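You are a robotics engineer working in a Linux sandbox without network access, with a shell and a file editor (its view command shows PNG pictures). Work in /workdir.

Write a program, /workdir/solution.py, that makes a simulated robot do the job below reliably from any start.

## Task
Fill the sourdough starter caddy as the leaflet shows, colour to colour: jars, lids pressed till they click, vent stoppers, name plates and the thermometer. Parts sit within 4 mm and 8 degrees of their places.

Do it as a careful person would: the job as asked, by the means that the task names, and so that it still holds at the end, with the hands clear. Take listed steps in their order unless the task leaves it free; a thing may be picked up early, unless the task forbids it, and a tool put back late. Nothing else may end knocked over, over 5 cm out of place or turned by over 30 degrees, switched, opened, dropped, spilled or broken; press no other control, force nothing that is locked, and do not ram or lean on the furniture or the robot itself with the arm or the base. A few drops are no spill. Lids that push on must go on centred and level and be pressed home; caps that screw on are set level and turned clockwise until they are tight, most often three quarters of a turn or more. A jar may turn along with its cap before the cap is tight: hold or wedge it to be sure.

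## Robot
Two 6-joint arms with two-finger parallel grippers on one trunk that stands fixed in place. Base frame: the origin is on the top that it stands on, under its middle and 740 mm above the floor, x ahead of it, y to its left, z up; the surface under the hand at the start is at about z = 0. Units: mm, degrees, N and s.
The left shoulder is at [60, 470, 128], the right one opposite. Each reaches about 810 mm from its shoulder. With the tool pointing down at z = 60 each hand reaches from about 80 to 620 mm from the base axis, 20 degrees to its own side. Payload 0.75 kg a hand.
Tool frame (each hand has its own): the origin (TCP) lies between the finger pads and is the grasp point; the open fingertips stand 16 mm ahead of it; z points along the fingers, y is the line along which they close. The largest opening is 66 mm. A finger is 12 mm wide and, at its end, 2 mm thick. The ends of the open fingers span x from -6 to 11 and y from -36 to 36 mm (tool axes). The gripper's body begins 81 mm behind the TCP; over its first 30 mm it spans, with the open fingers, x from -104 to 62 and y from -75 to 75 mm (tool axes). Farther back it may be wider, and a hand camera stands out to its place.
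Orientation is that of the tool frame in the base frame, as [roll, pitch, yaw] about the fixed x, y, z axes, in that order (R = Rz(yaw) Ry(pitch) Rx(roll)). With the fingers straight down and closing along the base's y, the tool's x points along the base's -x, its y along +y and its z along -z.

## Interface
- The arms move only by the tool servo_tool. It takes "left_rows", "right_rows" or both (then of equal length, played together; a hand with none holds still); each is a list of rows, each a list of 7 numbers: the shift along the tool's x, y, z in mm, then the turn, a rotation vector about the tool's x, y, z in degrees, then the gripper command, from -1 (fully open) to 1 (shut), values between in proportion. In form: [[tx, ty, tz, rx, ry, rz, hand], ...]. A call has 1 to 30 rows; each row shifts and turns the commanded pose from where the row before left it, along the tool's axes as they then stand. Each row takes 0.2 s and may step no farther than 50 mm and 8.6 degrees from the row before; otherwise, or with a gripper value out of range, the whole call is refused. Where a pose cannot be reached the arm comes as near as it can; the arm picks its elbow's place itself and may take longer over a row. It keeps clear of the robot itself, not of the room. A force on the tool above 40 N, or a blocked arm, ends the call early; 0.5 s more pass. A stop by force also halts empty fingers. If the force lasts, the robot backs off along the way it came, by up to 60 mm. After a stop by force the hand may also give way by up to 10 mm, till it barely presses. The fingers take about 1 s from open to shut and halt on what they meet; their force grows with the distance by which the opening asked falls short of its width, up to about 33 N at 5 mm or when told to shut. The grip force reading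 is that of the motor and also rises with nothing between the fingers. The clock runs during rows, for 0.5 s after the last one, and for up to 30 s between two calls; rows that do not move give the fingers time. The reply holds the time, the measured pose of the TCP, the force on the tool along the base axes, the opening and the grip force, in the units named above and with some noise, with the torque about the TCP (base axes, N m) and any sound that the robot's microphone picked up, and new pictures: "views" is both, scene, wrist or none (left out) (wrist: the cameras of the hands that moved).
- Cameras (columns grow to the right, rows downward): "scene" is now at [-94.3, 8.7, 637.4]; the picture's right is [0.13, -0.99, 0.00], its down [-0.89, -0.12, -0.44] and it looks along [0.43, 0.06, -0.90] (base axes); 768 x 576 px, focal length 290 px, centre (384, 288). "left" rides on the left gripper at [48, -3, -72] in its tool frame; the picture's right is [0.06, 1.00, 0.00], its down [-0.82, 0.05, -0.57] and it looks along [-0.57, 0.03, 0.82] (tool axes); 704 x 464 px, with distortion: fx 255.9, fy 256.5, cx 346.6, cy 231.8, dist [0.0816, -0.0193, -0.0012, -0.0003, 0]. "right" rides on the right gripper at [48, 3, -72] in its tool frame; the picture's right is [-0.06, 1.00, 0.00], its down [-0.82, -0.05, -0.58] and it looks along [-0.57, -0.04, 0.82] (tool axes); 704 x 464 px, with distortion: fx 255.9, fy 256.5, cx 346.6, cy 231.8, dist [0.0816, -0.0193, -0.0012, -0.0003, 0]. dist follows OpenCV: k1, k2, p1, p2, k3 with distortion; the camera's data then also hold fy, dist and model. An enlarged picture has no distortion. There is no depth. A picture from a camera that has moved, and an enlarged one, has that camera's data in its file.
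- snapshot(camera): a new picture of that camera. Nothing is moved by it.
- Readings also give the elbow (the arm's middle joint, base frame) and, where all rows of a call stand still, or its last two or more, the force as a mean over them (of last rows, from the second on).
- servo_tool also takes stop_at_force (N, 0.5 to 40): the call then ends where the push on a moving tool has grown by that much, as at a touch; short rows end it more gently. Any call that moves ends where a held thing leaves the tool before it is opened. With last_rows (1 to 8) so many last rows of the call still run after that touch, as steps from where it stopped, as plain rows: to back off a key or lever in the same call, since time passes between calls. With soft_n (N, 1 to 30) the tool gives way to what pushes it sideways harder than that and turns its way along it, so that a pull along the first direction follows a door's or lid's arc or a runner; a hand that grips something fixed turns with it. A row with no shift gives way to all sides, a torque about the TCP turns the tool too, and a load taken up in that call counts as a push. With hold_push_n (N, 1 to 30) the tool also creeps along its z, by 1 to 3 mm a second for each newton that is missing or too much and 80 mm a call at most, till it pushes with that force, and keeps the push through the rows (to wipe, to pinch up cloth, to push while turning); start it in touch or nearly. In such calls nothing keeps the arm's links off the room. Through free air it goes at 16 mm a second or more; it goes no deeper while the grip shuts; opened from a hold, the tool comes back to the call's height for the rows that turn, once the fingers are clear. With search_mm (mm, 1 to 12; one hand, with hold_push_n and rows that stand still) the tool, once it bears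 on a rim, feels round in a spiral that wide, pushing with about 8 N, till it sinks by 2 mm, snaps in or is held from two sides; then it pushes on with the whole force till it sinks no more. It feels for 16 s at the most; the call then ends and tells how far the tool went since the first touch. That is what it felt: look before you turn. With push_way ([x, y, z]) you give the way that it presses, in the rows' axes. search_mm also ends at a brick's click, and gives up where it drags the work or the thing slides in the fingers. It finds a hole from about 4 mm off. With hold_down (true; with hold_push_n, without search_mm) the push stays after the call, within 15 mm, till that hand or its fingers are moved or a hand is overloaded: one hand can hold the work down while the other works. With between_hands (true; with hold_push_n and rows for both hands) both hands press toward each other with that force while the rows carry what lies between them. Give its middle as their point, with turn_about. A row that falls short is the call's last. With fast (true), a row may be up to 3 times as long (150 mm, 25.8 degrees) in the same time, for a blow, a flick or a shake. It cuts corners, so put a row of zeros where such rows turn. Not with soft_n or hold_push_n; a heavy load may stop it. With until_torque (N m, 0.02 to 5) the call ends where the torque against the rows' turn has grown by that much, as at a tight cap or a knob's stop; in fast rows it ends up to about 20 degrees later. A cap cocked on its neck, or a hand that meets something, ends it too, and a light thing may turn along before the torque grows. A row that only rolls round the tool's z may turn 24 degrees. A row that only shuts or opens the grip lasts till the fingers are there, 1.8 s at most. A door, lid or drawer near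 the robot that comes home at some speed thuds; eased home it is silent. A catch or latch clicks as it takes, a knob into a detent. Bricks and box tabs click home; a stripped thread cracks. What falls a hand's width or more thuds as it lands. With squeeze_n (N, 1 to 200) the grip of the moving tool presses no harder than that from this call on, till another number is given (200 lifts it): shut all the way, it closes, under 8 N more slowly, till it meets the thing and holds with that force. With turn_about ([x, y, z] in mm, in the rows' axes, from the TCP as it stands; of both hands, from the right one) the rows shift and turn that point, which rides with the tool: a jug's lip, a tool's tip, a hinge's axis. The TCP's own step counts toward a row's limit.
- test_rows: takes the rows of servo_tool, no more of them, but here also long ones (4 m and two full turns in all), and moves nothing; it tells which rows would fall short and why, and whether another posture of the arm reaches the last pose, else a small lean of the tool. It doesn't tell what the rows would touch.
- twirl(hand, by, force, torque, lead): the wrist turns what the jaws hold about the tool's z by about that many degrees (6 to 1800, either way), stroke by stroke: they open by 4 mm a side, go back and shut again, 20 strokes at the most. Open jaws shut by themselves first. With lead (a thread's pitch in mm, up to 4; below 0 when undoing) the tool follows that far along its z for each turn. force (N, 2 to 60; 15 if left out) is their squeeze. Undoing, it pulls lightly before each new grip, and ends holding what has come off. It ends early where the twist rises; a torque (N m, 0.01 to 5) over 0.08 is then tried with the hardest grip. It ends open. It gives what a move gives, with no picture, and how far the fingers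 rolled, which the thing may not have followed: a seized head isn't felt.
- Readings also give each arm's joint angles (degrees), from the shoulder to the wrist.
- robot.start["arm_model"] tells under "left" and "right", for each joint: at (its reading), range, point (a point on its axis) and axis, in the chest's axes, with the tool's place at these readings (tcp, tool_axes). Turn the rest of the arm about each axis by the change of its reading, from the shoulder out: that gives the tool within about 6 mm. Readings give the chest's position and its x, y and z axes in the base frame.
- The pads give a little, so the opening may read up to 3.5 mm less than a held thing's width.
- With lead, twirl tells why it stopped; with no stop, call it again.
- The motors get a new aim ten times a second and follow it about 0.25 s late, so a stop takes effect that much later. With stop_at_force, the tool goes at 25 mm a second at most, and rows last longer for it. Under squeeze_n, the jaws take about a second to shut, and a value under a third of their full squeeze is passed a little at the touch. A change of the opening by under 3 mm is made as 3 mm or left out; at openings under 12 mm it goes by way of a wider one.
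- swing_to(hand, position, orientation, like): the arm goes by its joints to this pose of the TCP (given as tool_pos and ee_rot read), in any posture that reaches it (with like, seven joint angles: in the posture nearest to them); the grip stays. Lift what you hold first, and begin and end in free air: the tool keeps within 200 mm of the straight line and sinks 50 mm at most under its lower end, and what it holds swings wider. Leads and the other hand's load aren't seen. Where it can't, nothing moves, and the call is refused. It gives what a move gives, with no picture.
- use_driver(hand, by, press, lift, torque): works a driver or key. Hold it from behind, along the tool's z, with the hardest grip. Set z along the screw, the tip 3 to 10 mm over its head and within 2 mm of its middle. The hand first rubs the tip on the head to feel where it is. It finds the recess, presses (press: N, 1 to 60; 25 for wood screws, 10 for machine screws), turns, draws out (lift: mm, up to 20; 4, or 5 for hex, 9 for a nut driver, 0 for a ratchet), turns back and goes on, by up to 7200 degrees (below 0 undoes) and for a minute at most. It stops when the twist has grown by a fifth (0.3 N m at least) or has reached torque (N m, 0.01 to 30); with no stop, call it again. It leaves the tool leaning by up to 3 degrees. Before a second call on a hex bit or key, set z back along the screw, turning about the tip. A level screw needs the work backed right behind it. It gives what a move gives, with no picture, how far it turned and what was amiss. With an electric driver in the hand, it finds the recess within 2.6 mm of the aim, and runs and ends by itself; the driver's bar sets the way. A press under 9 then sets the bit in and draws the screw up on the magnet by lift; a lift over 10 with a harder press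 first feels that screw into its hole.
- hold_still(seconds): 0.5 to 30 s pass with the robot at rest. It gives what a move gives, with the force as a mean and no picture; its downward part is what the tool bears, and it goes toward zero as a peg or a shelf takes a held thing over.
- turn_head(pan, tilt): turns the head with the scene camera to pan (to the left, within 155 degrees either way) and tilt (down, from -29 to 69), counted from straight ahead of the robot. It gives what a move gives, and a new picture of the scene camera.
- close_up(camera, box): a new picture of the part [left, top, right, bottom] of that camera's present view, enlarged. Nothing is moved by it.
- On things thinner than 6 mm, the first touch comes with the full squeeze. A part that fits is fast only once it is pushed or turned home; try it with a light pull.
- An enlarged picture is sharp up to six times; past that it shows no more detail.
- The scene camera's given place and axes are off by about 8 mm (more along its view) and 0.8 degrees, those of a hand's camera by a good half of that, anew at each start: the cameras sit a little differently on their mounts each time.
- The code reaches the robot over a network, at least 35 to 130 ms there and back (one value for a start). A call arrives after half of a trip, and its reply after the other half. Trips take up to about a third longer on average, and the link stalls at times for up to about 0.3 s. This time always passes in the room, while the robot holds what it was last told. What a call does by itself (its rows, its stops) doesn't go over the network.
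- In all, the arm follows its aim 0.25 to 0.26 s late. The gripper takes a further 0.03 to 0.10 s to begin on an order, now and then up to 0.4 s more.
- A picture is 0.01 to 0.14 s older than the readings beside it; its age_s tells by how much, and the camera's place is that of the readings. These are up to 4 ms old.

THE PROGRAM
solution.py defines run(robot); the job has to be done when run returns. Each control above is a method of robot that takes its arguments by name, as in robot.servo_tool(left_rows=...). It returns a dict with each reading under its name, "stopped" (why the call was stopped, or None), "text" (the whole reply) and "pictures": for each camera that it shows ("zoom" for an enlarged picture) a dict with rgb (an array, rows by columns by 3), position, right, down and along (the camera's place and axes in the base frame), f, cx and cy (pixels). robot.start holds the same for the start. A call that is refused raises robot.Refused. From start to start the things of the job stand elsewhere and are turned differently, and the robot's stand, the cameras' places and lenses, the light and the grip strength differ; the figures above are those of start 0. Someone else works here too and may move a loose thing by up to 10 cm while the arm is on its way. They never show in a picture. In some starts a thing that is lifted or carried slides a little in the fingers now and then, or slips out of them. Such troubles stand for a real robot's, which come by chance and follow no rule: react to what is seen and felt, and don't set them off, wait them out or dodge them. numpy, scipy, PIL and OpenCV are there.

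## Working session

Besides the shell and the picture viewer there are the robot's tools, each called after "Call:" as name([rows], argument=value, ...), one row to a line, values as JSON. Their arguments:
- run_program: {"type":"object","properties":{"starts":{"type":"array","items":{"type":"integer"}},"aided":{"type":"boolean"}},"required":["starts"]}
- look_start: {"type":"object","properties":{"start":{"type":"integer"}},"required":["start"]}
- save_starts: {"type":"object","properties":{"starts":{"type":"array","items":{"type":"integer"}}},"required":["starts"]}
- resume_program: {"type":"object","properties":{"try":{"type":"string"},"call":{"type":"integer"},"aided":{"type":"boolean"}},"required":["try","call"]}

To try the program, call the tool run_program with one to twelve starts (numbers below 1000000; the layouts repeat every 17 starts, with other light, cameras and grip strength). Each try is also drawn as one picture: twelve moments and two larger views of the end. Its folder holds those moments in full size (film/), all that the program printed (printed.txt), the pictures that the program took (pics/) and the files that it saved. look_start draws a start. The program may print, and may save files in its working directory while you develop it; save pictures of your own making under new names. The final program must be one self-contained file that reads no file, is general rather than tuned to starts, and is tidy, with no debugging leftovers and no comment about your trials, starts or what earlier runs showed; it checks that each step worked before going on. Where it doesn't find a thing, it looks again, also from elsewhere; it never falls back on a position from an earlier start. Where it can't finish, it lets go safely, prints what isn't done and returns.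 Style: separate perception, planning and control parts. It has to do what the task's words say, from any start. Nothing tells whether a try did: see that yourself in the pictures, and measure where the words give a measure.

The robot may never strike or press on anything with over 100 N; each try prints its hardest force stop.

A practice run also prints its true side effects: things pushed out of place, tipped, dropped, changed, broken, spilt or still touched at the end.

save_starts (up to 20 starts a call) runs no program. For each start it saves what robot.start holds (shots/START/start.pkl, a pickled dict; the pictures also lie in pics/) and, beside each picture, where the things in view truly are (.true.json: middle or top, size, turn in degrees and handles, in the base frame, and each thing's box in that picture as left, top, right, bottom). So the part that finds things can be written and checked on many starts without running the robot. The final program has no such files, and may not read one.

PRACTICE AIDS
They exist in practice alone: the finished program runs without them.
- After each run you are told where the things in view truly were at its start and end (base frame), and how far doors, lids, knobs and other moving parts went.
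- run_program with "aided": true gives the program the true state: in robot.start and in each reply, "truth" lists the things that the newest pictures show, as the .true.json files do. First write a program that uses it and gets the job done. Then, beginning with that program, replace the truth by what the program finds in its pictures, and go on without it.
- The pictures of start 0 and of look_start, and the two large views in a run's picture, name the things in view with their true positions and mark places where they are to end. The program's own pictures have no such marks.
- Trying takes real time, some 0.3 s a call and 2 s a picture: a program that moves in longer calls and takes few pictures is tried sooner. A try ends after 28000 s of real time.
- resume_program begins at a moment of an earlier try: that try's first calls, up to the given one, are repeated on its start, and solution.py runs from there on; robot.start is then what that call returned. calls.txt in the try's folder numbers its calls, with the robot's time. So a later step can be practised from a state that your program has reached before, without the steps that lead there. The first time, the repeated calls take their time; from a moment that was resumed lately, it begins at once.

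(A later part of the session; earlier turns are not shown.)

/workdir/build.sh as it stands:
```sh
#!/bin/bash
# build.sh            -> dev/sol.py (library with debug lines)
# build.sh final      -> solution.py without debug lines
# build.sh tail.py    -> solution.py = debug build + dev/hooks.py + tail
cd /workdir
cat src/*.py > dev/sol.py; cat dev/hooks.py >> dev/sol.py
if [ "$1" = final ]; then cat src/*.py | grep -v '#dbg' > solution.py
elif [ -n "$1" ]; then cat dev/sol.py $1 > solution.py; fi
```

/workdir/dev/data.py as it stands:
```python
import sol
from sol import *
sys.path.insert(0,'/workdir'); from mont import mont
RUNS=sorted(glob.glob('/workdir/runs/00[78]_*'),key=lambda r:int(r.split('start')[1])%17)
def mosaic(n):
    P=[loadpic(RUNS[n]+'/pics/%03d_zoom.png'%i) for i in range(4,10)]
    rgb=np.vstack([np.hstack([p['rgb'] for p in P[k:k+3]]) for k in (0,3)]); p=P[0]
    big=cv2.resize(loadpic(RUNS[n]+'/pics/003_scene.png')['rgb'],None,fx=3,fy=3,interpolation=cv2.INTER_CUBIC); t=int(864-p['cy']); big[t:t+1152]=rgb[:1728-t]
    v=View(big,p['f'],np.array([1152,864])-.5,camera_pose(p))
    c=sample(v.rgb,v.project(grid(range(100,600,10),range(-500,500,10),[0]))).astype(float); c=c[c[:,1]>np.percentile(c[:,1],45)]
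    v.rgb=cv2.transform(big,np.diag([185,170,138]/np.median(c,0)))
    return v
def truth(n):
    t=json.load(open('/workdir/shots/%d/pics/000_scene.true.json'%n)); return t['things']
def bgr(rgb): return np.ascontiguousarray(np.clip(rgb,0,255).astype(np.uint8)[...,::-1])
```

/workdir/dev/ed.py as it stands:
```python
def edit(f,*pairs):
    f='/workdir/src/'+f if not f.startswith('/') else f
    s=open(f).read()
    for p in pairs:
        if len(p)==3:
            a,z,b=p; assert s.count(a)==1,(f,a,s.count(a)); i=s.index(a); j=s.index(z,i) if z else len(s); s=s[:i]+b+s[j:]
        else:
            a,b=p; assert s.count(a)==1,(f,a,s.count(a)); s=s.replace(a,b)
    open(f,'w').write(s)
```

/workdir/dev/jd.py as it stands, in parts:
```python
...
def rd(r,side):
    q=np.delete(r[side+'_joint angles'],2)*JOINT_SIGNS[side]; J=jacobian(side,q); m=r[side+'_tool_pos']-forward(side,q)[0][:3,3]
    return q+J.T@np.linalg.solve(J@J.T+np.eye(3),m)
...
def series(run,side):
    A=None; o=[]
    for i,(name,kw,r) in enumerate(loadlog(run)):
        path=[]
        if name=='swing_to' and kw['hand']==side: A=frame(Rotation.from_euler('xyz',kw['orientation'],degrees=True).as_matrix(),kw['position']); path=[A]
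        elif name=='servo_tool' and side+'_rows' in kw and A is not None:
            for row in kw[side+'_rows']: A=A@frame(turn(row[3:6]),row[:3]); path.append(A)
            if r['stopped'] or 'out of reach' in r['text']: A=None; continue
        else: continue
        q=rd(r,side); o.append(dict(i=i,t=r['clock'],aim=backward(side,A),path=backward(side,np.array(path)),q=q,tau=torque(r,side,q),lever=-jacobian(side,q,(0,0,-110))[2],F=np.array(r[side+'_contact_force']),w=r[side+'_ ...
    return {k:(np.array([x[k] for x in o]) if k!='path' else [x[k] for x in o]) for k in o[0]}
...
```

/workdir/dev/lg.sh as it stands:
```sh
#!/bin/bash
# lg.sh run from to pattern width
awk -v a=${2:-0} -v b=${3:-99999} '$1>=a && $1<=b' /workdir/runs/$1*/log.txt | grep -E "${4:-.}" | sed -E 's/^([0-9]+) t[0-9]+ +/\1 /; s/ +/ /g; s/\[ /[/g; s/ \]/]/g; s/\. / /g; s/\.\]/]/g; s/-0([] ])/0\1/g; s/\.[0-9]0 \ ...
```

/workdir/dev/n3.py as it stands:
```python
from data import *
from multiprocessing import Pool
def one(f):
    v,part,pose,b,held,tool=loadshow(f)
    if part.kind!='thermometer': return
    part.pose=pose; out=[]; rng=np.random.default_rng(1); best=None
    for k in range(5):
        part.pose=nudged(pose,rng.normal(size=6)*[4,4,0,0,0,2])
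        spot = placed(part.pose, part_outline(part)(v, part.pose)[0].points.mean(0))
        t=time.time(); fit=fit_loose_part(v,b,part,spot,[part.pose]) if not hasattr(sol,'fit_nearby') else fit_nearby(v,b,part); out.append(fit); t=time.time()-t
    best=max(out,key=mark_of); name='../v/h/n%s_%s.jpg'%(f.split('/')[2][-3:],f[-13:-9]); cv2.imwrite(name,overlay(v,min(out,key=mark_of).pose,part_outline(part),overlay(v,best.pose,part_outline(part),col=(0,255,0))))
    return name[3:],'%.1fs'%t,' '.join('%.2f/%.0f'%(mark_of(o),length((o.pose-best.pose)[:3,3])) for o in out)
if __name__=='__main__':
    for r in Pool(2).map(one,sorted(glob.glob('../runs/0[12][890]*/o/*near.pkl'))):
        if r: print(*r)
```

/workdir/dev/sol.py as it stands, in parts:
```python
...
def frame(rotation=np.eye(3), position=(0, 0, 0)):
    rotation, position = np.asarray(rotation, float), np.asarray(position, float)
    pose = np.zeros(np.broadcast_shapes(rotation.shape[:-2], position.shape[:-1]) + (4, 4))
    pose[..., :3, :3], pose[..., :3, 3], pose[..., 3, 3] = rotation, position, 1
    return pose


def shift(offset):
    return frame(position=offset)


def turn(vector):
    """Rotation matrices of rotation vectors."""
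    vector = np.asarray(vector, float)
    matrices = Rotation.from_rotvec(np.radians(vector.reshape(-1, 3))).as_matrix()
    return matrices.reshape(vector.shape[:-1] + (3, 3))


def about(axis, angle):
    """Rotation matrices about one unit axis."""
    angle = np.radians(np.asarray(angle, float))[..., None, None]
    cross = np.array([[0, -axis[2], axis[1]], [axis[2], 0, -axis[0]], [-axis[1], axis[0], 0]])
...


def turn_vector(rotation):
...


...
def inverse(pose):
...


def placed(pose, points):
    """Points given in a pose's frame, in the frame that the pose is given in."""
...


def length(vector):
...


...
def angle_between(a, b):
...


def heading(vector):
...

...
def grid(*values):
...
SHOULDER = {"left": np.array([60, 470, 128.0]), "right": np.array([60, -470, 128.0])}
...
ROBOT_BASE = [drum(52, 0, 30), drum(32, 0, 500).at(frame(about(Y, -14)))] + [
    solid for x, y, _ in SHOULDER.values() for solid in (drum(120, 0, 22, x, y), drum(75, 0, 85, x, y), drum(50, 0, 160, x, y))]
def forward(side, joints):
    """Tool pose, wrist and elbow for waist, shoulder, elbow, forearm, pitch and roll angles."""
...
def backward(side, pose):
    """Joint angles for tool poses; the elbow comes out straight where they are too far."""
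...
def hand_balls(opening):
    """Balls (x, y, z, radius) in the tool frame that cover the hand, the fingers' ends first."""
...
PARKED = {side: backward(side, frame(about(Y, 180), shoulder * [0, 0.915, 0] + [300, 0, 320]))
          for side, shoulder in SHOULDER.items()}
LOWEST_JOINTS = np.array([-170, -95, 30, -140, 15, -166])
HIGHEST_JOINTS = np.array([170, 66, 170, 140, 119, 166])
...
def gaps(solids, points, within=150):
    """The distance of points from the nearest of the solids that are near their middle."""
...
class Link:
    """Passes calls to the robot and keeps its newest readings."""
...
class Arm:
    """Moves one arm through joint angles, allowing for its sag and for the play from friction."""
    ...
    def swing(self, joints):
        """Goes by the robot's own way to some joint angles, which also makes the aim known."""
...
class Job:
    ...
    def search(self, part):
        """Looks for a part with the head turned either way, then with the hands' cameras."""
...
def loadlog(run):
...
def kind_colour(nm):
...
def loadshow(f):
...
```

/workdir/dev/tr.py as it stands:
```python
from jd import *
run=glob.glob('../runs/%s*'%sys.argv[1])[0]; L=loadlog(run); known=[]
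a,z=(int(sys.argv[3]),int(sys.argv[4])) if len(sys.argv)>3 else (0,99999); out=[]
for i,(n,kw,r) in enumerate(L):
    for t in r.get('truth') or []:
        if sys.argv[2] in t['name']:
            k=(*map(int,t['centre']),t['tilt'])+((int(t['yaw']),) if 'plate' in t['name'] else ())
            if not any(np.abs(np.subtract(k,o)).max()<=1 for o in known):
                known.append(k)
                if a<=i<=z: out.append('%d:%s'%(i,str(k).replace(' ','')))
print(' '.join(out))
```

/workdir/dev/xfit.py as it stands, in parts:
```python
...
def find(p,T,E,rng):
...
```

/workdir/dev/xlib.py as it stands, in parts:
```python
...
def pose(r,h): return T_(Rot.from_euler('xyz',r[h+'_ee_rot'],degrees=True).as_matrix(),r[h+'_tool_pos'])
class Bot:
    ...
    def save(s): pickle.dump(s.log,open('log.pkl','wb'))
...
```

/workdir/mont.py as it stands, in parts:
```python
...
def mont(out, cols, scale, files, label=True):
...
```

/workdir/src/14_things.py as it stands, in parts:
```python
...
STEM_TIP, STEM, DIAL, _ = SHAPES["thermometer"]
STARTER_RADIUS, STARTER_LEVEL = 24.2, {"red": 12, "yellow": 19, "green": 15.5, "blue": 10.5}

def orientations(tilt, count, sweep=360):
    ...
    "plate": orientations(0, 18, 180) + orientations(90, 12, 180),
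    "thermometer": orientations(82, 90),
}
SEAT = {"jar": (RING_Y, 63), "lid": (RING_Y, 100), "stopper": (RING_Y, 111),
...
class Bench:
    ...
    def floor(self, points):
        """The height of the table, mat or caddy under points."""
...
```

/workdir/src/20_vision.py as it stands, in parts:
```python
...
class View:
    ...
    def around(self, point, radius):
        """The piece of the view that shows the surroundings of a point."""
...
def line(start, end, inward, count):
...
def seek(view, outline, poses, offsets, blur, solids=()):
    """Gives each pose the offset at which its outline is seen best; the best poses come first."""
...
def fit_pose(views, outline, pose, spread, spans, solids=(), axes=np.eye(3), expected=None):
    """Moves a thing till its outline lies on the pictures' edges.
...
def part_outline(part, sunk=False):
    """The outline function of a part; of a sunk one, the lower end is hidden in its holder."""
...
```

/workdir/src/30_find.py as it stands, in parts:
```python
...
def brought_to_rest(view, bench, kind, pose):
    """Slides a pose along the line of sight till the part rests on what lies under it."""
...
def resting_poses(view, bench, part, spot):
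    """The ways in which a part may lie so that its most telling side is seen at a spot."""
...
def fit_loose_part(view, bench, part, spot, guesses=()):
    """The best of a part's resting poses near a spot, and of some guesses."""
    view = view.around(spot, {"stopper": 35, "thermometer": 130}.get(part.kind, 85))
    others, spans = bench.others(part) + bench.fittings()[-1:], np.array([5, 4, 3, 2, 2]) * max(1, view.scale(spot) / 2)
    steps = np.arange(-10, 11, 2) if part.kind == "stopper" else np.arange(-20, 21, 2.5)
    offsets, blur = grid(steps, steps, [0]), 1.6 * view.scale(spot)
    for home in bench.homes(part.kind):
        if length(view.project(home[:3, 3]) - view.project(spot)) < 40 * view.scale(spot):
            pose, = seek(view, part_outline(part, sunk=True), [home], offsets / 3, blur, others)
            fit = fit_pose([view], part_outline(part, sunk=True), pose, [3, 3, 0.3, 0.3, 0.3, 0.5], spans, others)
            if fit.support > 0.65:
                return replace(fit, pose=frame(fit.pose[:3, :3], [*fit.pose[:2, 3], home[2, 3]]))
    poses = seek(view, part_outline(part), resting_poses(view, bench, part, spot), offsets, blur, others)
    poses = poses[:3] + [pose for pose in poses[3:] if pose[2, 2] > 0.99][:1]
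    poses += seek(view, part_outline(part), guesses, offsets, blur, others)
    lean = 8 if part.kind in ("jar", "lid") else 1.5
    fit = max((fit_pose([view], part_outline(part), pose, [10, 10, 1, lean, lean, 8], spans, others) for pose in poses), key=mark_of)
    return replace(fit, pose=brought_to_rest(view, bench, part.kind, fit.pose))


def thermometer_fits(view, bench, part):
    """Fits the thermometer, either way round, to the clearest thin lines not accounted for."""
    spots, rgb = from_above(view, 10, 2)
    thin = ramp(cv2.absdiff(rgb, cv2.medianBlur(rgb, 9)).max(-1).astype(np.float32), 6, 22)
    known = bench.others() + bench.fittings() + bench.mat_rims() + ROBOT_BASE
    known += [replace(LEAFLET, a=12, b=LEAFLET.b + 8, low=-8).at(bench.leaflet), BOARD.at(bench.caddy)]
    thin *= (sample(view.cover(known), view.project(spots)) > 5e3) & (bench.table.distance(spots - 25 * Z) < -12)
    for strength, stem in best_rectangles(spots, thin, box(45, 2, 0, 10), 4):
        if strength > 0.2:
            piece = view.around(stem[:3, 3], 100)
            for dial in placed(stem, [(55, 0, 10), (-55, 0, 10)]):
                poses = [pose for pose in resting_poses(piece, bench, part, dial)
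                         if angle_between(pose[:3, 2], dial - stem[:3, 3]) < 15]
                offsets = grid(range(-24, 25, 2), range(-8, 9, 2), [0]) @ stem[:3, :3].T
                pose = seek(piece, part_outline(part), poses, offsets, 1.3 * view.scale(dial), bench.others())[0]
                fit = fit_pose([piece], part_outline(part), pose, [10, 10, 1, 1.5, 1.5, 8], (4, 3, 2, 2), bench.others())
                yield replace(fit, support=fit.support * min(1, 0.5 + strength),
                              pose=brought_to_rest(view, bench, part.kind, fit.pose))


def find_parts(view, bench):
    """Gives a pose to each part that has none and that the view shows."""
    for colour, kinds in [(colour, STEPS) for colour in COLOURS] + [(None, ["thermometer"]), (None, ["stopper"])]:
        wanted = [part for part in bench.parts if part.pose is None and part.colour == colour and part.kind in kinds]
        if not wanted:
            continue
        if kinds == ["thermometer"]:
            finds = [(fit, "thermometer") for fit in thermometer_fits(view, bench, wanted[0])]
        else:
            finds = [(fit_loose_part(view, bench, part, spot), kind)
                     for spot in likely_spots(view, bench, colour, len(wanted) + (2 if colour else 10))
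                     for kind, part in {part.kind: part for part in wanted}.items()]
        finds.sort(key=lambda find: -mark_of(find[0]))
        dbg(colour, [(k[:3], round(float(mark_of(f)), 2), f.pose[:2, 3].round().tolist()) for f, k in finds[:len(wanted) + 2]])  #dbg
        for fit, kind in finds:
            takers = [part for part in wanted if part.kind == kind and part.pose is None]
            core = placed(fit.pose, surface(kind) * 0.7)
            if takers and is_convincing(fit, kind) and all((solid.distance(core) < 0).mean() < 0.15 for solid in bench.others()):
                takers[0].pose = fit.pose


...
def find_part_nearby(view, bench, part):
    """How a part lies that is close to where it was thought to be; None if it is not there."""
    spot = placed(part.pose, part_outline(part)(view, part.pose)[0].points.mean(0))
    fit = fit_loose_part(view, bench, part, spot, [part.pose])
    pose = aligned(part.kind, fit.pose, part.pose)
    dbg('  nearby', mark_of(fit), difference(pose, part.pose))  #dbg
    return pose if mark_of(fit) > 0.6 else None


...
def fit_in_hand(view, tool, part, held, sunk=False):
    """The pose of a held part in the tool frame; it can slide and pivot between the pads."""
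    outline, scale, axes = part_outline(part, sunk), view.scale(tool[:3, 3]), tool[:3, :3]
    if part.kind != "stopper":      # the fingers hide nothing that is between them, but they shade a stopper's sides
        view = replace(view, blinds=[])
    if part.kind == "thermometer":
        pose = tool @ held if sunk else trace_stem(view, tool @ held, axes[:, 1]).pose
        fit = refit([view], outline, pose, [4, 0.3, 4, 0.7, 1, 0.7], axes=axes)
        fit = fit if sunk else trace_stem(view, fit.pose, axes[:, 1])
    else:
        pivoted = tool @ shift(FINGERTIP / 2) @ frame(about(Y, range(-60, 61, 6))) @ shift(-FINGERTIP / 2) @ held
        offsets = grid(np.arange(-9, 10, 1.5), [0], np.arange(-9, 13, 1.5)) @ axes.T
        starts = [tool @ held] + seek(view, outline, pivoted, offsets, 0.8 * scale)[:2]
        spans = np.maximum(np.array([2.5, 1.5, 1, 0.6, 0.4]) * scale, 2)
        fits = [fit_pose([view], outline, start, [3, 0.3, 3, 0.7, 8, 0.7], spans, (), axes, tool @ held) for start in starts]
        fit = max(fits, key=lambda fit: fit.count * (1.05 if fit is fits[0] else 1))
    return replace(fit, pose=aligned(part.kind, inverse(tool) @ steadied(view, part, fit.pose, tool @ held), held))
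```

```bash
cd /workdir/dev; cat s2.py | head -40; python3 - <<'E'
from ed import edit
edit('30_find.py',('''def thermometer_fits(''','''def fit_thermometer(view, bench, part, guess):
    """Finds a lying thermometer's stem near a guess, then tries the dial all along that line."""
    view, outline, others = view.around(guess[:3, 3], 100), part_outline(part), bench.others(part)
    scale, along = view.scale(guess[:3, 3]), about(Z, heading(guess[:3, 2]))
    spread, spans = [10, 10, 1, 1.5, 1.5, 8], np.array([4, 3, 2, 2]) * max(1, scale / 2)
    poses = frame(about(Z, range(-14, 15, 2)) @ guess[:3, :3], guess[:3, 3])
    offsets = grid(range(-21, 22, 3), range(-12, 13), [0]) @ along.T
    stem = fit_pose([view], outline, seek(view, outline, poses, offsets, max(1.7, 0.8 * scale), others)[0], spread, spans, others).pose
    fit = max((fit_pose([view], outline, shift(slide * along[:, 0]) @ stem, spread, spans, others)
               for slide in range(-18, 19, 3)), key=mark_of)
    return replace(fit, pose=brought_to_rest(view, bench, part.kind, fit.pose))


def thermometer_fits('''),
('''            piece = view.around(stem[:3, 3], 100)''','''def find_parts''','''            for dial in placed(stem, [(55, 0, 10), (-55, 0, 10)]):
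                guess = min(resting_poses(view, bench, part, dial), key=lambda pose: angle_between(pose[:3, 2], dial - stem[:3, 3]))
                fit = fit_thermometer(view, bench, part, guess)
                yield replace(fit, support=fit.support * min(1, 0.5 + strength))


'''),
('''    fit = fit_loose_part(view, bench, part, spot, [part.pose])
''','''    if part.kind == "thermometer":
        fit = fit_thermometer(view, bench, part, part.pose)
    else:
        fit = fit_loose_part(view, bench, part, spot, [part.pose])
'''),
('''{"stopper": 35, "thermometer": 130}.get(part.kind, 85)''','''35 if part.kind == "stopper" else 85'''))
E
cd ..; ./build.sh; cd dev; sed -i "s/fit=fit_loose_part(v,b,part,spot,\[part.pose\]) if not hasattr(sol,'fit_nearby') else fit_nearby(v,b,part)/fit=fit_thermometer(v,b,part,part.pose)/" n3.py; python3 n3.py | grep -E "/([2-9]|[0-9][0-9])( |$)| 0\.[0-5]" | tee /tmp/a;  cd ..; python3 mont.py v/a.png 4 0.4 $(grep -o "v/h/[^ ]*" /tmp/a)
```

```text
from data import *
def survey(v):
    b=Bench(); ms=find_mats(v,find_table(v)); L=levelling(v,ms); v.pose=L@v.pose; b.table=find_table(v); b.caddy=levelled(find_caddy(v,b.table).pose); b.mats=[levelled(L@m.pose) for m in ms]; b.leaflet=find_leaflet(v,b.table).pose
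    b.colour_order=read_colour_order(v,b.leaflet); find_parts(v,b); return b
def tile(v,p,pose=None,r=55):
    w=v.around((p.pose if pose is None else pose)[:3,3],r); k=200/max(w.rgb.shape[:2])
    im=overlay(w,p.pose,part_outline(p),k=k) if p.pose is not None else cv2.resize(bgr(w.rgb),None,fx=k,fy=k)
    return im
if __name__=='__main__':
  ims=[]; B={}
  for n in map(int,sys.argv[1:]) if sys.argv[1:] else range(17):
    v=mosaic(n); t0=time.time(); b=B[n]=survey(v)
    T=truth(n); tc=T[0]; W=frame(about(Z,tc['yaw']),np.r_[tc['centre'][:2],0])@inverse(b.caddy); o=[]; E=[]
    for t in T[1:]:
        nm=t['name']; kind=[k for k in ('lid','stopper','plate','thermometer','jar') if k in nm][0]; col=dict(rye='red',wheat='yellow',spelt='green',barley='blue').get(nm.split()[0],nm.split()[0]); col=col if col in COLOURS else None
        c=[p for p in b.parts if p.kind==kind and p.colour==col]; p=min(c,key=lambda p:1e4 if p.pose is None else length(placed(W,p.pose[:3,3])-t['centre']))
        if p.pose is None: e=np.full(3,99); dt=0
        else: e=placed(W,p.pose[:3,3])-t['centre']; dt=angle_between(p.pose[:3,2],Z)-t['tilt']
        E.append(length(e))
        if length(e)>9 or abs(dt)>7:
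            o.append('%s %s %.0f%+.0f;'%(p,e.round(),t['tilt'],dt)); im=tile(v,p,inverse(W)@shift(t['centre'])); cv2.putText(im,str(n),(3,14),0,.5,(0,0,0),2); ims.append(im)
    print(n,'%.1fs'%(time.time()-t0),b.colour_order==list(COLOURS),'med %.1f'%np.median(E),[str(p) for p in b.parts if p.pose is None],*o)
  if ims: mont('../v/a.png',9,1,ims[:45])
  if len(B)==17: pickle.dump(B,open('benches.pkl','wb'))
v/h/n001_0086.jpg 0.3s 0.91/0 0.91/0 0.92/0 0.96/0 0.92/0
v/h/n002_0085.jpg 0.3s 0.88/1 0.90/1 0.86/1 0.90/1 0.91/0
v/h/n003_0085.jpg 0.3s 0.81/2 0.85/0 0.82/1 0.82/1 0.81/1
v/h/n003_0108.jpg 0.3s 0.79/0 0.80/0 0.80/1 0.82/0 0.77/1
v/h/n003_0196.jpg 0.3s 0.77/3 0.78/0 0.75/15 0.75/15 0.77/0
v/h/n003_0219.jpg 0.3s 0.67/17 0.81/0 0.84/0 0.79/1 0.69/9
v/h/n003_0225.jpg 0.3s 0.64/25 0.71/0 0.62/24 0.61/15 0.61/15
v/h/n003_0228.jpg 0.3s 0.62/0 0.73/0 0.75/0 0.73/4 0.67/2
v/h/n003_0251.jpg 0.3s 0.73/3 0.72/2 0.71/4 0.74/13 0.74/0
v/h/n003_0254.jpg 0.3s 0.80/0 0.75/1 0.68/36 0.62/36 0.69/19
v/h/n003_0257.jpg 0.3s 0.65/0 0.59/6 0.56/11 0.65/24 0.62/2
v/h/n003_0260.jpg 0.3s 0.62/0 0.61/25 0.58/6 0.60/2 0.57/19
v/h/n003_0277.jpg 0.3s 0.71/2 0.70/2 0.73/0 0.69/16 0.71/16
v/h/n003_0300.jpg 0.3s 0.73/0 0.67/2 0.67/2 0.67/2 0.69/2
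v/h/n006_0085.jpg 0.3s 0.89/0 0.89/0 0.89/0 0.90/0 0.90/0
v/h/n008_0085.jpg 0.4s 0.94/0 0.95/0 0.95/1 0.96/0 0.96/0
v/h/n014_0085.jpg 0.3s 0.82/0 0.80/0 0.82/0 0.83/0 0.81/0
v/h/n014_0088.jpg 0.3s 0.89/0 0.81/3 0.96/0 0.91/0 0.87/0
v/h/n014_0104.jpg 0.3s 0.62/10 0.84/1 0.86/0 0.85/0 0.85/0
v/h/n014_0109.jpg 0.3s 0.93/1 0.95/0 0.94/0 0.94/0 0.94/1
v/h/n014_0175.jpg 0.3s 0.43/1 0.43/0 0.46/2 0.47/0 0.40/17
v/h/n014_0191.jpg 0.3s 0.46/0 0.46/11 0.45/6 0.43/7 0.45/6
v/h/n014_0208.jpg 0.3s 0.60/0 0.57/1 0.58/3 0.56/1 0.56/1
v/h/n014_0214.jpg 0.3s 0.61/0 0.60/20 0.51/11 0.55/20 0.55/8
v/h/n014_0220.jpg 0.3s 0.59/10 0.59/1 0.61/0 0.59/3 0.52/5
v/h/n014_0229.jpg 0.3s 0.50/3 0.54/0 0.54/2 0.53/3 0.50/4
v/h/n014_0247.jpg 0.3s 0.56/1 0.53/0 0.55/21 0.56/0 0.54/20
v/h/n014_0253.jpg 0.3s 0.55/1 0.57/1 0.54/3 0.58/0 0.52/3
v/h/n018_0085.jpg 0.3s 0.88/0 0.87/0 0.90/0 0.89/0 0.88/0
v/h/n018_0170.jpg 0.3s 0.89/0 0.88/0 0.89/0 0.89/0 0.89/0
v/h/n102_0922.jpg 0.3s 0.72/5 0.63/4 0.68/1 0.75/0 0.70/3
v/h/n102_0945.jpg 0.4s 0.81/0 0.81/0 0.82/0 0.81/0 0.80/0
v/h/n104_1370.jpg 0.3s 0.93/0 0.93/0 0.92/0 0.93/0 0.93/0
v/h/n105_0940.jpg 0.3s 0.66/0 0.67/0 0.61/0 0.64/0 0.47/6
v/h/n105_0956.jpg 0.3s 0.88/0 0.89/0 0.88/0 0.88/0 0.87/0
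v/h/n106_1818.jpg 0.3s 0.83/0 0.83/0 0.83/0 0.81/0 0.83/0
v/h/n108_1442.jpg 0.3s 0.82/0 0.82/0 0.82/1 0.81/1 0.56/10
v/h/n110_1405.jpg 0.3s 0.76/1 0.79/0 0.52/11 0.79/0 0.46/7
v/h/n112_1102.jpg 0.3s 0.90/0 0.90/0 0.90/0 0.91/0 0.90/0
v/h/n114_0989.jpg 0.3s 0.99/0 0.99/0 0.99/0 0.99/0 0.99/0
```

View /workdir/v/a.png

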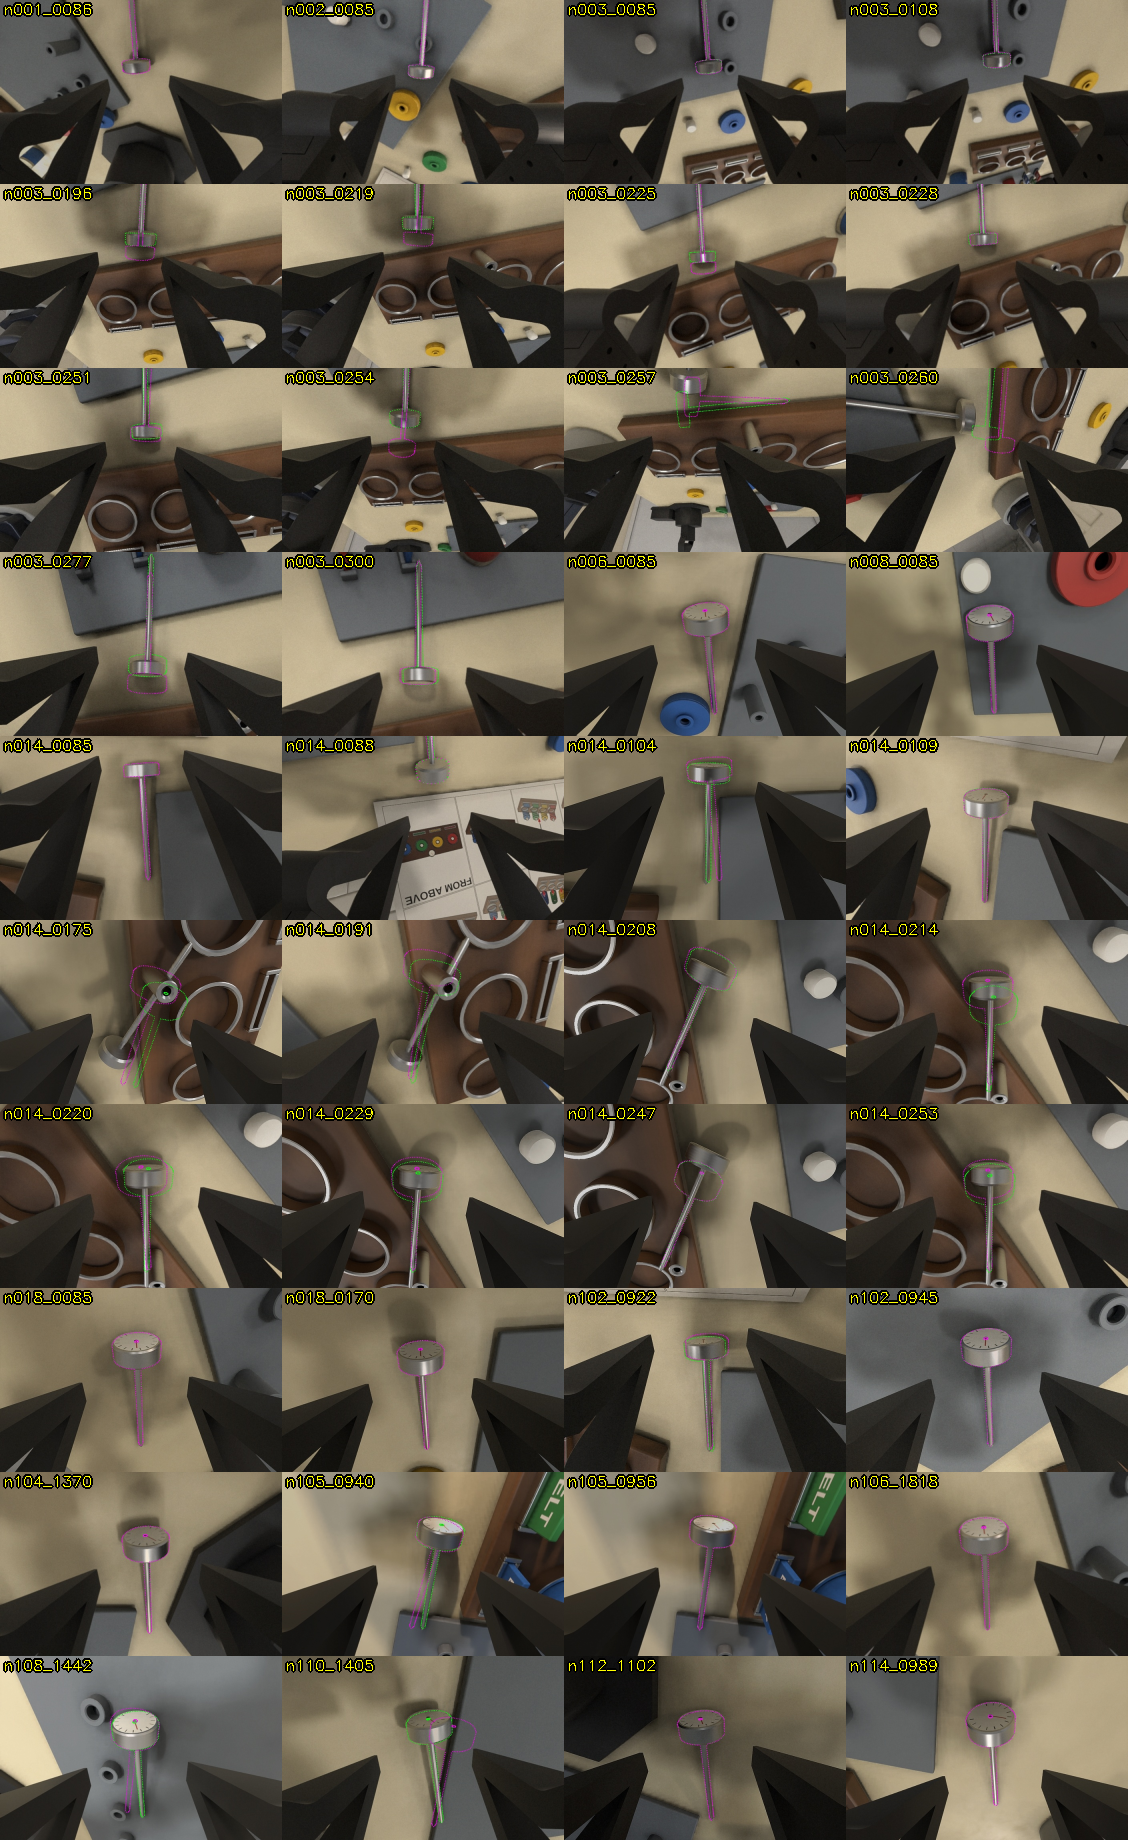

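```bash
cd /workdir/dev; python3 - <<'E'
from ed import edit
edit('30_find.py',('''def fit_thermometer(''','''def thermometer_fits(''','''def laid_thermometer(bench, dial, bearing):
    """How the thermometer rests with its dial over a spot and its stem along a bearing."""
    reaches, height = np.arange(10, 112, 4), bench.floor(dial) + DIAL.a
    floors = bench.floor(dial + reaches[:, None] * about(Z, bearing)[:, 0])
    rise = np.degrees(np.arctan2(floors + STEM.a - height, reaches).max())
    return frame(about(Z, bearing) @ about(Y, -90 - rise), [*dial[:2], height]) @ shift(-DIAL_MIDDLE)


def fit_thermometer(view, bench, part, dial, bearing):
    """Finds a lying thermometer's stem near a guess, then tries the dial all along that line."""
    poses = [laid_thermometer(bench, dial, bearing + swing) for swing in np.arange(-15, 16, 1.5)]
    view, outline, others = view.around(poses[10][:3, 3], 100), part_outline(part), bench.others(part)
    scale, axes = view.scale(dial), about(Z, bearing)

    def best_fit(starts):
        spans = np.array([5, 4, 3, 2, 2]) * max(0.8, scale / 2)
        return max((fit_pose([view], outline, start, [10, 10, 1.5, 2, 2, 8], spans, others) for start in starts), key=mark_of)

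    fit = best_fit(seek(view, outline, poses, grid(range(-21, 22, 3), range(-14, 15), [0]) @ axes.T, max(1.7, 0.8 * scale), others)[:10])
    fit = best_fit(shift(np.arange(-18, 19, 3)[:, None] * axes[:, 0]) @ fit.pose)
    return replace(fit, pose=brought_to_rest(view, bench, part.kind, fit.pose))


'''),
('''                guess = min(resting_poses(view, bench, part, dial), key=lambda pose: angle_between(pose[:3, 2], dial - stem[:3, 3]))
                fit = fit_thermometer(view, bench, part, guess)
''','''                fit = fit_thermometer(view, bench, part, dial, heading(stem[:3, 3] - dial))
'''),
('''    spot = placed(part.pose, part_outline(part)(view, part.pose)[0].points.mean(0))
    if part.kind == "thermometer":
        fit = fit_thermometer(view, bench, part, part.pose)
    else:
''','''    if part.kind == "thermometer":
        fit = fit_thermometer(view, bench, part, placed(part.pose, DIAL_MIDDLE), heading(-part.pose[:3, 2]))
    else:
        spot = placed(part.pose, part_outline(part)(view, part.pose)[0].points.mean(0))
'''))
edit('14_things.py',('''    "thermometer": orientations(82, 90),
''',''),('''STARTER_RADIUS,''','''DIAL_MIDDLE = 53 * Z
STARTER_RADIUS,'''))
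E
cd ..; ./build.sh; cd dev; sed -i "s/fit_thermometer(v,b,part,part.pose)/fit_thermometer(v,b,part,placed(part.pose,DIAL_MIDDLE),heading(-part.pose[:3,2]))/" n3.py; python3 n3.py | grep -E "/([3-9]|[0-9][0-9])( |$)| 0\.[0-5][0-9]/" | tee /tmp/a; time python3 s2.py
```

```text
v/h/n003_0225.jpg 0.5s 0.68/28 0.60/29 0.67/28 0.69/0 0.60/29
v/h/n003_0254.jpg 0.5s 0.89/0 0.76/2 0.78/2 0.80/2 0.67/22
v/h/n003_0257.jpg 0.5s 0.66/11 0.69/0 0.64/25 0.68/11 0.66/1
v/h/n003_0260.jpg 0.5s 0.62/7 0.64/11 0.61/16 0.65/0 0.62/26
v/h/n014_0104.jpg 0.5s 0.88/0 0.87/3 0.87/0 0.87/0 0.86/0
v/h/n014_0175.jpg 0.5s 0.49/4 0.44/16 0.49/7 0.56/1 0.59/0
v/h/n014_0191.jpg 0.5s 0.50/46 0.53/12 0.49/48 0.55/6 0.58/0
v/h/n105_0940.jpg 0.6s 0.94/0 0.96/0 0.96/0 0.94/0 0.38/6
0 11.6s True med 2.1 []
1 10.8s True med 1.9 []
2 11.1s True med 4.0 []
3 12.0s True med 1.7 []
4 11.6s True med 2.4 [] stopper [  9. -13.  -4.] 0+85; blue jar [0. 0. 4.] 0+10;
5 10.7s True med 4.3 [] stopper [ 7.  2. -4.] 0+85; yellow jar [2. 9. 0.] 0+0;
6 10.5s True med 2.3 []
7 11.0s True med 3.1 []
8 11.1s True med 2.6 []
9 11.4s True med 3.9 []
10 10.7s True med 3.1 []
11 10.9s True med 2.5 [] yellow jar [2. 9. 1.] 90-1;
12 11.2s True med 2.3 []
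13 11.2s True med 1.1 []
14 10.4s True med 2.4 [] stopper [ 5. -4. -4.] 0+85;
15 10.9s True med 3.4 [] blue jar [2. 3. 5.] 0+14;
16 11.2s True med 2.6 []
real	3m10.272s
user	3m9.968s
sys	0m0.384s
```

```bash
cd /workdir/dev; python3 - <<'E'
from jd import *
for run,c in (('114',749),('106',1352)):
    L=loadlog('../runs/020_start'+run); n,kw,r=L[c]; s=list(kw)[0].split('_')[0]
    print(n,s,len(kw[s+'_rows']),r['text'].split('clock')[0][:400],rd(L[c-1][2],s) if s+'_tool_pos' in L[c-1][2] else '',rd(r,s))
    S=series('../runs/020_start'+run,s); A=forward(s,S['aim'][S['i']<c][-1])[0]; P=[]
    for row in kw[s+'_rows']: A=A@frame(turn(row[3:6]),row[:3]); P.append(backward(s,A))
    print(np.array(P)[::max(1,len(P)//6)].round())
E
./lg.sh 020_start114 735 752 'plan|put|TROUB|nearby' 150; ./lg.sh 020_start106 1335 1500 'plan|put|TROUB|nearby|inspect' 150;  ./lg.sh 020_start105 250 420 'plan|put|TROUB|nearby|second|hand|gripped' 150 | head -24
```

```text
servo_tool left 1  [-10.8 -35.1 157.    5.3  55.8   2.9] [-10.8 -35.1 157.    5.3  55.8   2.9]
[[-10. -33. 159.   5.  52.   4.]]
servo_tool left 1  [-55.4 -29.7 159.4  28.6  38.7 103.3] [-55.4 -29.7 159.4  28.6  38.7 103.3]
[[-56. -29. 160.  29.  37. 103.]]
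742 plan red plate 9.42 [(1, [269.0, 236.0], 'L', 0)]
745 nearby 1.06 [1.6 -0.7 0 0 0.1 0.4]
749 TROUBLE the arm fell short
1345 plan green plate 13.64 [(1, [293.0, -81.0], 'L', 24)]
1348 nearby 1.02 [-1.1 -2.4 0 0 0 0.6]
1352 TROUBLE the arm fell short
1365 plan green plate 15.05 [(1, [293.0, -81.0], 'L', 24)]
1368 nearby 1.02 [-0.1 0.1 0 0 0 0]
1378 put 3.45 True
1475 inspect 0.34 27 [0.1 0 0 0 0.2 0] T[-10.4 0.2 0.7] tilt 0/0
1488 plan blue plate 19.64 [(346, [220.0, 40.0], 'L', 0), (1, [291.0, -161.0], 'R', 0)]
1491 nearby 1.06 [-1.3 -2.4 0 0 0 0.4]
1499 put 0.04 True
254 plan red lid 13.47 [(72, [100.0, -40.0], 'R', 16), (1, [344.0, 264.0], 'L', 0)]
257 nearby 1.06 [-0.3 2.3 0.2 -1.3 -1.6 -0.5]
259 second look 0.93 [-0.2 -0.9 1.8 -0.3 0.4 0.4] T[0.2 -0.4 2.6] tilt 14/13
262 gripped 53.60 33.00 5.40
265 in hand 0.89 82 [0.5 -0.1 -0.9 0.2 -0.3 0.1] w 53.60 T[-0.4 0.1 2.5] tilt 14/14
265 put inf False
265 TROUBLE the red lid cannot be put down as it is held
267 put inf False
298 plan red lid 13.22 [(72, [100.0, -40.0], 'R', 0), (1, [344.0, 264.0], 'L', 0)]
301 nearby 1.01 [-1.4 0.6 1.2 2.6 -2.6 0]
303 second look 0.71 [-0.1 -0.1 0.8 -2.3 1.6 -0.1] T[0.1 0.1 2] tilt 1/0
307 gripped 53.20 32.80 7.00
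310 in hand 0.80 71 [0.5 -0.1 -1.9 0.1 1.4 0] w 53.20 T[0.1 -0.1 2.6] tilt 0/0
310 put inf False
310 TROUBLE the red lid cannot be put down as it is held
312 put inf False
342 plan red lid 13.22 [(72, [100.0, -40.0], 'R', 0), (1, [344.0, 264.0], 'L', 0)]
345 nearby 0.95 [-0.4 1 0.1 1.2 -1.8 0]
347 second look 0.73 [-0.4 -0.3 1.3 -0.7 0.5 -0.1] T[0.3 0.7 2] tilt 1/0
350 gripped 54.00 33.20 10.60
353 in hand 0.85 77 [1.1 0 -1.1 0.2 -1.1 0] w 54.00 T[-0.4 0.3 2] tilt 2/0
353 put 0.01 True
355 in hand 0.60 55 [0 0 0 0.1 0 0] w 54.00 T[-0.5 0.5 0.5] tilt 0/2
363 plan red lid 6.88 [(1, [344.0, 264.0], 'L', 0)]
```

```bash
cd /workdir/dev; python3 - <<'E'
from jd import *
L=loadlog('../runs/020_start114'); t=L[749][2]['text']; i=t.find('out of reach'); print(t[max(0,i-150):i+250])
m=L[0][2]['arm_model']['left']; print([j['range'] for j in m['joints']] if 'joints' in m else {k:str(v)[:300] for k,v in m.items()})
E
./lg.sh 020_start112 797 1000 'plan|put|TROUB|nearby|gripped' 150; python3 tr.py 020_start112 "wheat name" 0 900 | tr ' ' '\n' | awk 'NR%9==1' | tr '\n' ' '; grep -n "sym\|facing\|face" ../src/*.py | grep -v surface | head; python3 - <<'E'
import json
t=json.load(open('/workdir/shots/0/pics/000_scene.true.json')); print({k:(v if k!='things' else [x for x in v if 'plate' in x['name']][0]) for k,v in t.items()})
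E
```

```text
6]
left_width: 65.8
left_finger_force: 0.1
left_joint angles: [10.8, -35.1, 0.0, 157.0, -5.3, 55.8, -2.9]
left_elbow: [-61.9, 493.1, 407.9]
left hand out of reach, approached as far as the arm can: row 1 (row 1: the arm would meet the robot's body; short by 10.0 mm and 2.0 degrees)
right_tool_pos: [300.5, -429.7, 317.3]
right_ee_rot: [-179.9, -0.6, 180.0]
right_contact_force: [0.5, 0.1, -1.3]
righ
{'at': '[35.38, -16.68, 0.0, 86.45, 0.13, 110.76, 35.47]', 'range': '[[-175.0, 175.0], [-104.0, 70.0], [0.0, 0.0], [2.0, 178.0], [-175.0, 175.0], [-105.0, 126.0], [-175.0, 175.0]]', 'point': '[[60.0, 470.0, -48.0], [60.0, 470.0, 0.0], [60.0, 470.0, 0.0], [36.3, 486.8, 304.5], [189.3, 378.2, 373.7], [265.8, 323.9, 408.3], [264.9, 324.3, 303.5]]', 'axis': '[[0.0, 0.0, -1.0], [0.5789, 0.8154, 0.0], [0.0, 0.0, 0.0], [0.5789, 0.8154, 0.0], [-0.765, 0.5432, -0.3459], [0.5796, 0.8149, -0.0021], [0.0087, -0.0036, 1.0]]', 'slides': '[False, False, False, False, False, False, False]', 'tcp': '[264.1, 324.6, 208.5]', 'tool_axes': '[[-1.0, -0.0017, 0.0079], [-0.0017, 1.0, 0.0036], [-0.0079, 0.0036, -1.0]]'}
797 TROUBLE the yellow plate does not go in
799 put 6.87 False
800 put 6.98 False
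821 plan yellow plate 9.81 [(1, [364.0, -82.0], 'L', 24)]
824 nearby 1.06 [1.9 0.9 0.2 0.2 -0.1 -0.2]
830 gripped 50.70 33.30 7.70
833 put 3.67 True
967 TROUBLE the yellow plate does not go in
969 put inf False
998 plan yellow plate inf []
998 TROUBLE the yellow plate cannot be reached
0:(322,290,28,0,-95) 682:(364,-85,65,2,-173) 701:(362,-89,42,10,-173) 736:(363,-84,43,0,-174) 755:(364,-89,53,2,-174) 801:(377,129,64,20,-2) 838:(364,-82,61,1,-174) 898:(363,-86,46,8,-174) ../src/12_robot.py:91:    """Points given as (x, outward from the inner face, z) on both fingers, in the tool frame."""
../src/14_things.py:16:# A part's frame lies in its middle with z up; a plate's face looks along -y.
../src/14_things.py:50:# The leaflet's frame lies in the middle of its foot; its face looks along -x.
../src/20_vision.py:312:    """The upper edges of a box whose side faces are turned away from the eye, and the others."""
../src/20_vision.py:316:        facing = eye @ out > half
../src/20_vision.py:317:        middle = out * half + (slab.low if facing else slab.high) * Z
../src/20_vision.py:318:        (near if facing else far).append(line(middle - 0.96 * along, middle + 0.96 * along, -out, count))
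{'time_s': 0.0, 'things': {'name': 'rye name plate', 'centre': [268.0, 423.0, 28.0], 'size': [52.0, 5.0, 36.0], 'yaw': -87.0, 'tilt': 0, 'foot_top_z': [10.0, 46.0], 'box': [220, 235, 246, 244]}}
```

```bash
cd /workdir/dev; python3 - <<'E'
from jd import *
ims={-1:[],1:[]}
for run in sorted(glob.glob('../runs/020*')):
    L=loadlog(run)
    print(run[-3:],[(int(t['yaw']),t['tilt']) for t in L[0][2]['truth'] if 'plate' in t['name']],end='; ')
    for f in sorted(glob.glob(run+'/o/*second.pkl')):
        v,part,pose,b,held,tool=loadshow(f)
        if part.kind!='plate': continue
        t=[t for t in L[int(f[-15:-11])][2]['truth'] if kind_colour(t['name'])==('plate',part.colour)]
        if not t: continue
        y=placed(inverse(frame(about(Z,t[0]['yaw']),pose[:3,3])),v.pose[:3,3])[1]
        if abs(y)>25: ims[int(np.sign(y))].append(cv2.resize(bgr(v.around(pose[:3,3],26).rgb),(150,120)))
print(len(ims[-1]),len(ims[1])); n=min(6,len(ims[-1]),len(ims[1])); mont('../v/a.png',n,1,ims[-1][:n]+ims[1][:n])
E
```

```text
102 [(-87, 0), (-87, 0), (-87, 0), (-87, 0)]; 104 [(-85, 0), (-85, 0), (-85, 0), (-85, 0)]; 105 [(-98, 0), (-98, 0), (-98, 0), (-98, 0)]; 106 [(-92, 0), (-92, 0), (-92, 0), (-92, 0)]; 108 [(-92, 0), (-92, 0), (-92, 0), (-92, 0)]; 110 [(-90, 0), (-90, 0), (-90, 0), (-90, 0)]; 112 [(-95, 0), (-95, 0), (-95, 0), (-95, 0)]; 114 [(-103, 0), (-103, 0), (-103, 0), (-103, 0)]; 41 2
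```

View /workdir/v/a.png

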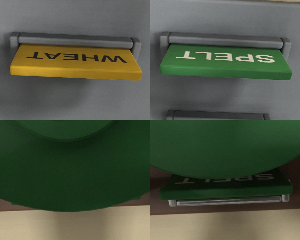

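```bash
cd /workdir; cat build.sh; cat > dev/x_self.py <<'E'

def run(robot):
    link=Link(robot); rng=np.random.default_rng(0); out=[]
    for side in SHOULDER:
        arm=Arm(link,side); arm.swing(PARKED[side])
    for side in SHOULDER:
        A=forward(side,PARKED[side])[0]; n=0
        while n<450:
            if n%3: h=rng.uniform(-100,40)*np.sign(SHOULDER[side][1]); p=SHOULDER[side]*[1,1,0]+about(Z,h)@[rng.uniform(115,230),0,rng.uniform(15,110)]
            else: p=np.array([rng.uniform(20,150),rng.uniform(-130,130),rng.uniform(15,150)]); h=heading(p-SHOULDER[side])
            T=frame(about(Z,h+rng.uniform(-160,160))@about(Y,180+rng.uniform(-40,40)),p); q=backward(side,T)
            if (q<LOWEST_JOINTS).any() or (q>HIGHEST_JOINTS).any(): continue
            P=forward(side,np.linspace(PARKED[side],q,5))[0]; S=inverse(P[:-1])@P[1:]
            rows=np.c_[S[:,:3,3],turn_vector(S[:,:3,:3]),-np.ones(4)].tolist()
            try: r=robot.test_rows(**{side+'_rows':rows})
            except robot.Refused as e: print(e); break
            out.append((side,q,r['text'])); n+=1
    pickle.dump(out,open('self.pkl','wb'))
E
./build.sh dev/x_self.py
```

```text
#!/bin/bash
# build.sh            -> dev/sol.py (library with debug lines)
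# build.sh final      -> solution.py without debug lines
# build.sh tail.py    -> solution.py = debug build + dev/hooks.py + tail
cd /workdir
cat src/*.py > dev/sol.py; cat dev/hooks.py >> dev/sol.py
if [ "$1" = final ]; then cat src/*.py | grep -v '#dbg' > solution.py
elif [ -n "$1" ]; then cat dev/sol.py $1 > solution.py; fi
```

Call:
run_program(starts=[12], aided=true)

```text
start 12: the program ran to its end; ended at 88 s after 904 calls; force stops 0; side effects: none; picture: runs/021_start12/film.png
truly, at the start (base frame, mm): starter caddy middle [330.0, 126.0, 32.0], turned -84.0 degrees; rye starter jar middle [422.0, 584.0, 49.0], turned -19.0 degrees; vent stopper middle [319.0, -199.0, 23.0], turned 159.0 degrees; rye name plate middle [195.0, 453.0, 28.0], turned -103.0 degrees; wheat starter jar middle [564.0, 454.0, 39.0], turned 122.0 degrees; vent stopper middle [401.0, -199.0, 23.0], turned 164.0 degrees; wheat name plate middle [271.0, 539.0, 28.0], turned -103.0 degrees; spelt starter jar middle [70.0, 195.0, 39.0], turned 116.0 degrees; vent stopper middle [208.0, -251.0, 23.0], turned -9.0 degrees; spelt name plate middle [217.0, 551.0, 28.0], turned -103.0 degrees; barley starter jar middle [246.0, 689.0, 26.0], turned 175.0 degrees; vent stopper middle [139.0, -202.0, 9.0], turned -105.0 degrees; barley name plate middle [249.0, 441.0, 28.0], turned -103.0 degrees; dial thermometer middle [150.0, -82.0, 10.0], turned 31.0 degrees; red jar lid middle [205.0, -394.0, 9.0], turned -13.0 degrees; yellow jar lid middle [480.0, 94.0, 9.0], turned 109.0 degrees
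truly, at the end (base frame, mm): starter caddy middle [330.0, 126.0, 32.0], turned -84.0 degrees; rye starter jar middle [422.0, 584.0, 49.0], turned -19.0 degrees; vent stopper middle [319.0, -199.0, 23.0], turned 159.0 degrees; rye name plate middle [195.0, 453.0, 28.0], turned -103.0 degrees; wheat starter jar middle [564.0, 454.0, 39.0], turned 122.0 degrees; vent stopper middle [401.0, -199.0, 23.0], turned 164.0 degrees; wheat name plate middle [271.0, 539.0, 28.0], turned -103.0 degrees; spelt starter jar middle [70.0, 195.0, 39.0], turned 116.0 degrees; vent stopper middle [208.0, -251.0, 23.0], turned -9.0 degrees; spelt name plate middle [217.0, 551.0, 28.0], turned -103.0 degrees; barley starter jar middle [246.0, 689.0, 26.0], turned 175.0 degrees; vent stopper middle [139.0, -202.0, 9.0], turned -105.0 degrees; barley name plate middle [249.0, 441.0, 28.0], turned -103.0 degrees; dial thermometer middle [150.0, -82.0, 10.0], turned 31.0 degrees; red jar lid middle [205.0, -394.0, 9.0], turned -13.0 degrees; yellow jar lid middle [480.0, 94.0, 9.0], turned 109.0 degrees
```

```bash
cd /workdir/dev; cat > c1.py <<'E'
from data import *
import re,collections
D=pickle.load(open('../runs/021_start12/self.pkl','rb'))
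print(collections.Counter(re.sub(r'[\d.]+','#',t)[:130] for s,q,t in D).most_common(3))
rows=[]
for s,q,t in D:
    T=forward(s,q)[0]; B=hand_balls(66); P=placed(T,B[:,:3]); g=gaps(ROBOT_BASE,P)-B[:,3]; own=length((T[:3,3]-SHOULDER[s])[:2])<240; c=SHOULDER[s] if own else np.zeros(3); k=g.argmin()
    rows.append([own,bool(re.search(r'[Rr]ows? [^(:]*4',t)),g.min(),k,P[k,2],length((P[k]-c)[:2])-B[k,3],*q[[1,2,4,5]],length((T[:3,3]-c)[:2]),T[2,3]])
A=np.array(rows); np.save('/tmp/A.npy',A)
for own in (1,0):
    for lo,hi in ((-99,0),(0,5),(5,10),(10,15),(15,20),(20,30),(30,40),(40,99)):
        m=(A[:,0]==own)&(A[:,2]>=lo)&(A[:,2]<hi); print(lo,'%d/%d'%(A[m,1].sum(),m.sum()),end='; ')
    print(); m=(A[:,0]==own)&(A[:,1]==1); print(A[m][np.argsort(-A[m,2])[:9],2:].round().astype(int))
E
python3 c1.py
```

```text
[('every row is in reach', 614), ("right hand would fall short: row # (row #: the arm would meet the robot's body; short by # mm and # degrees; no clear posture reac", 146), ("left hand would fall short: row # (row #: the arm would meet the robot's body; short by # mm and # degrees; no clear posture reach", 138)]
-99 110/121; 0 21/27; 5 22/37; 10 25/33; 15 12/28; 20 18/70; 30 3/53; 40 0/226; 
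[[  36   26   92  110  -24  143   77 -153  142   91]
 [  32   63  106   99  -32  149   62  101  160   75]
 [  31   11   90  106  -14  138   87   22  142   98]
 [  30   11   77  105  -20  142   82    9  126   88]
 [  30   91  152   80  -34  148   68  107  152   91]
 [  28    3   80  103  -12  139   88  164  131   93]
 [  28   11   65  103   -8  140   84    8  127   73]
 [  27   63  101   98  -29  151   68   61  161   80]
 [  27   55   97   99  -18  146   79  145  147   82]]
-99 66/75; 0 6/14; 5 2/16; 10 0/8; 15 0/18; 20 1/34; 30 0/27; 40 0/102; 
[[  21  107   78   56   50   54   75  -88  141   18]
 [   6   11   36   51   11  119   18   51   83   55]
 [   6  107  110   18   22   99   68  -64  163   49]
 [   3   38   30   55   39   73   65  -80   97   20]
 [   3   86   90   15   34   78   93   -6  106   46]
 [   2  107  143    3   42   61   72 -132  130   49]
 [   2   94  137    8   41   59   96    6   73   70]
 [   1   14   31   53   36   74   68  -68   86   40]
 [   1  107  184  -10   14  112   39   65   47   52]]
```

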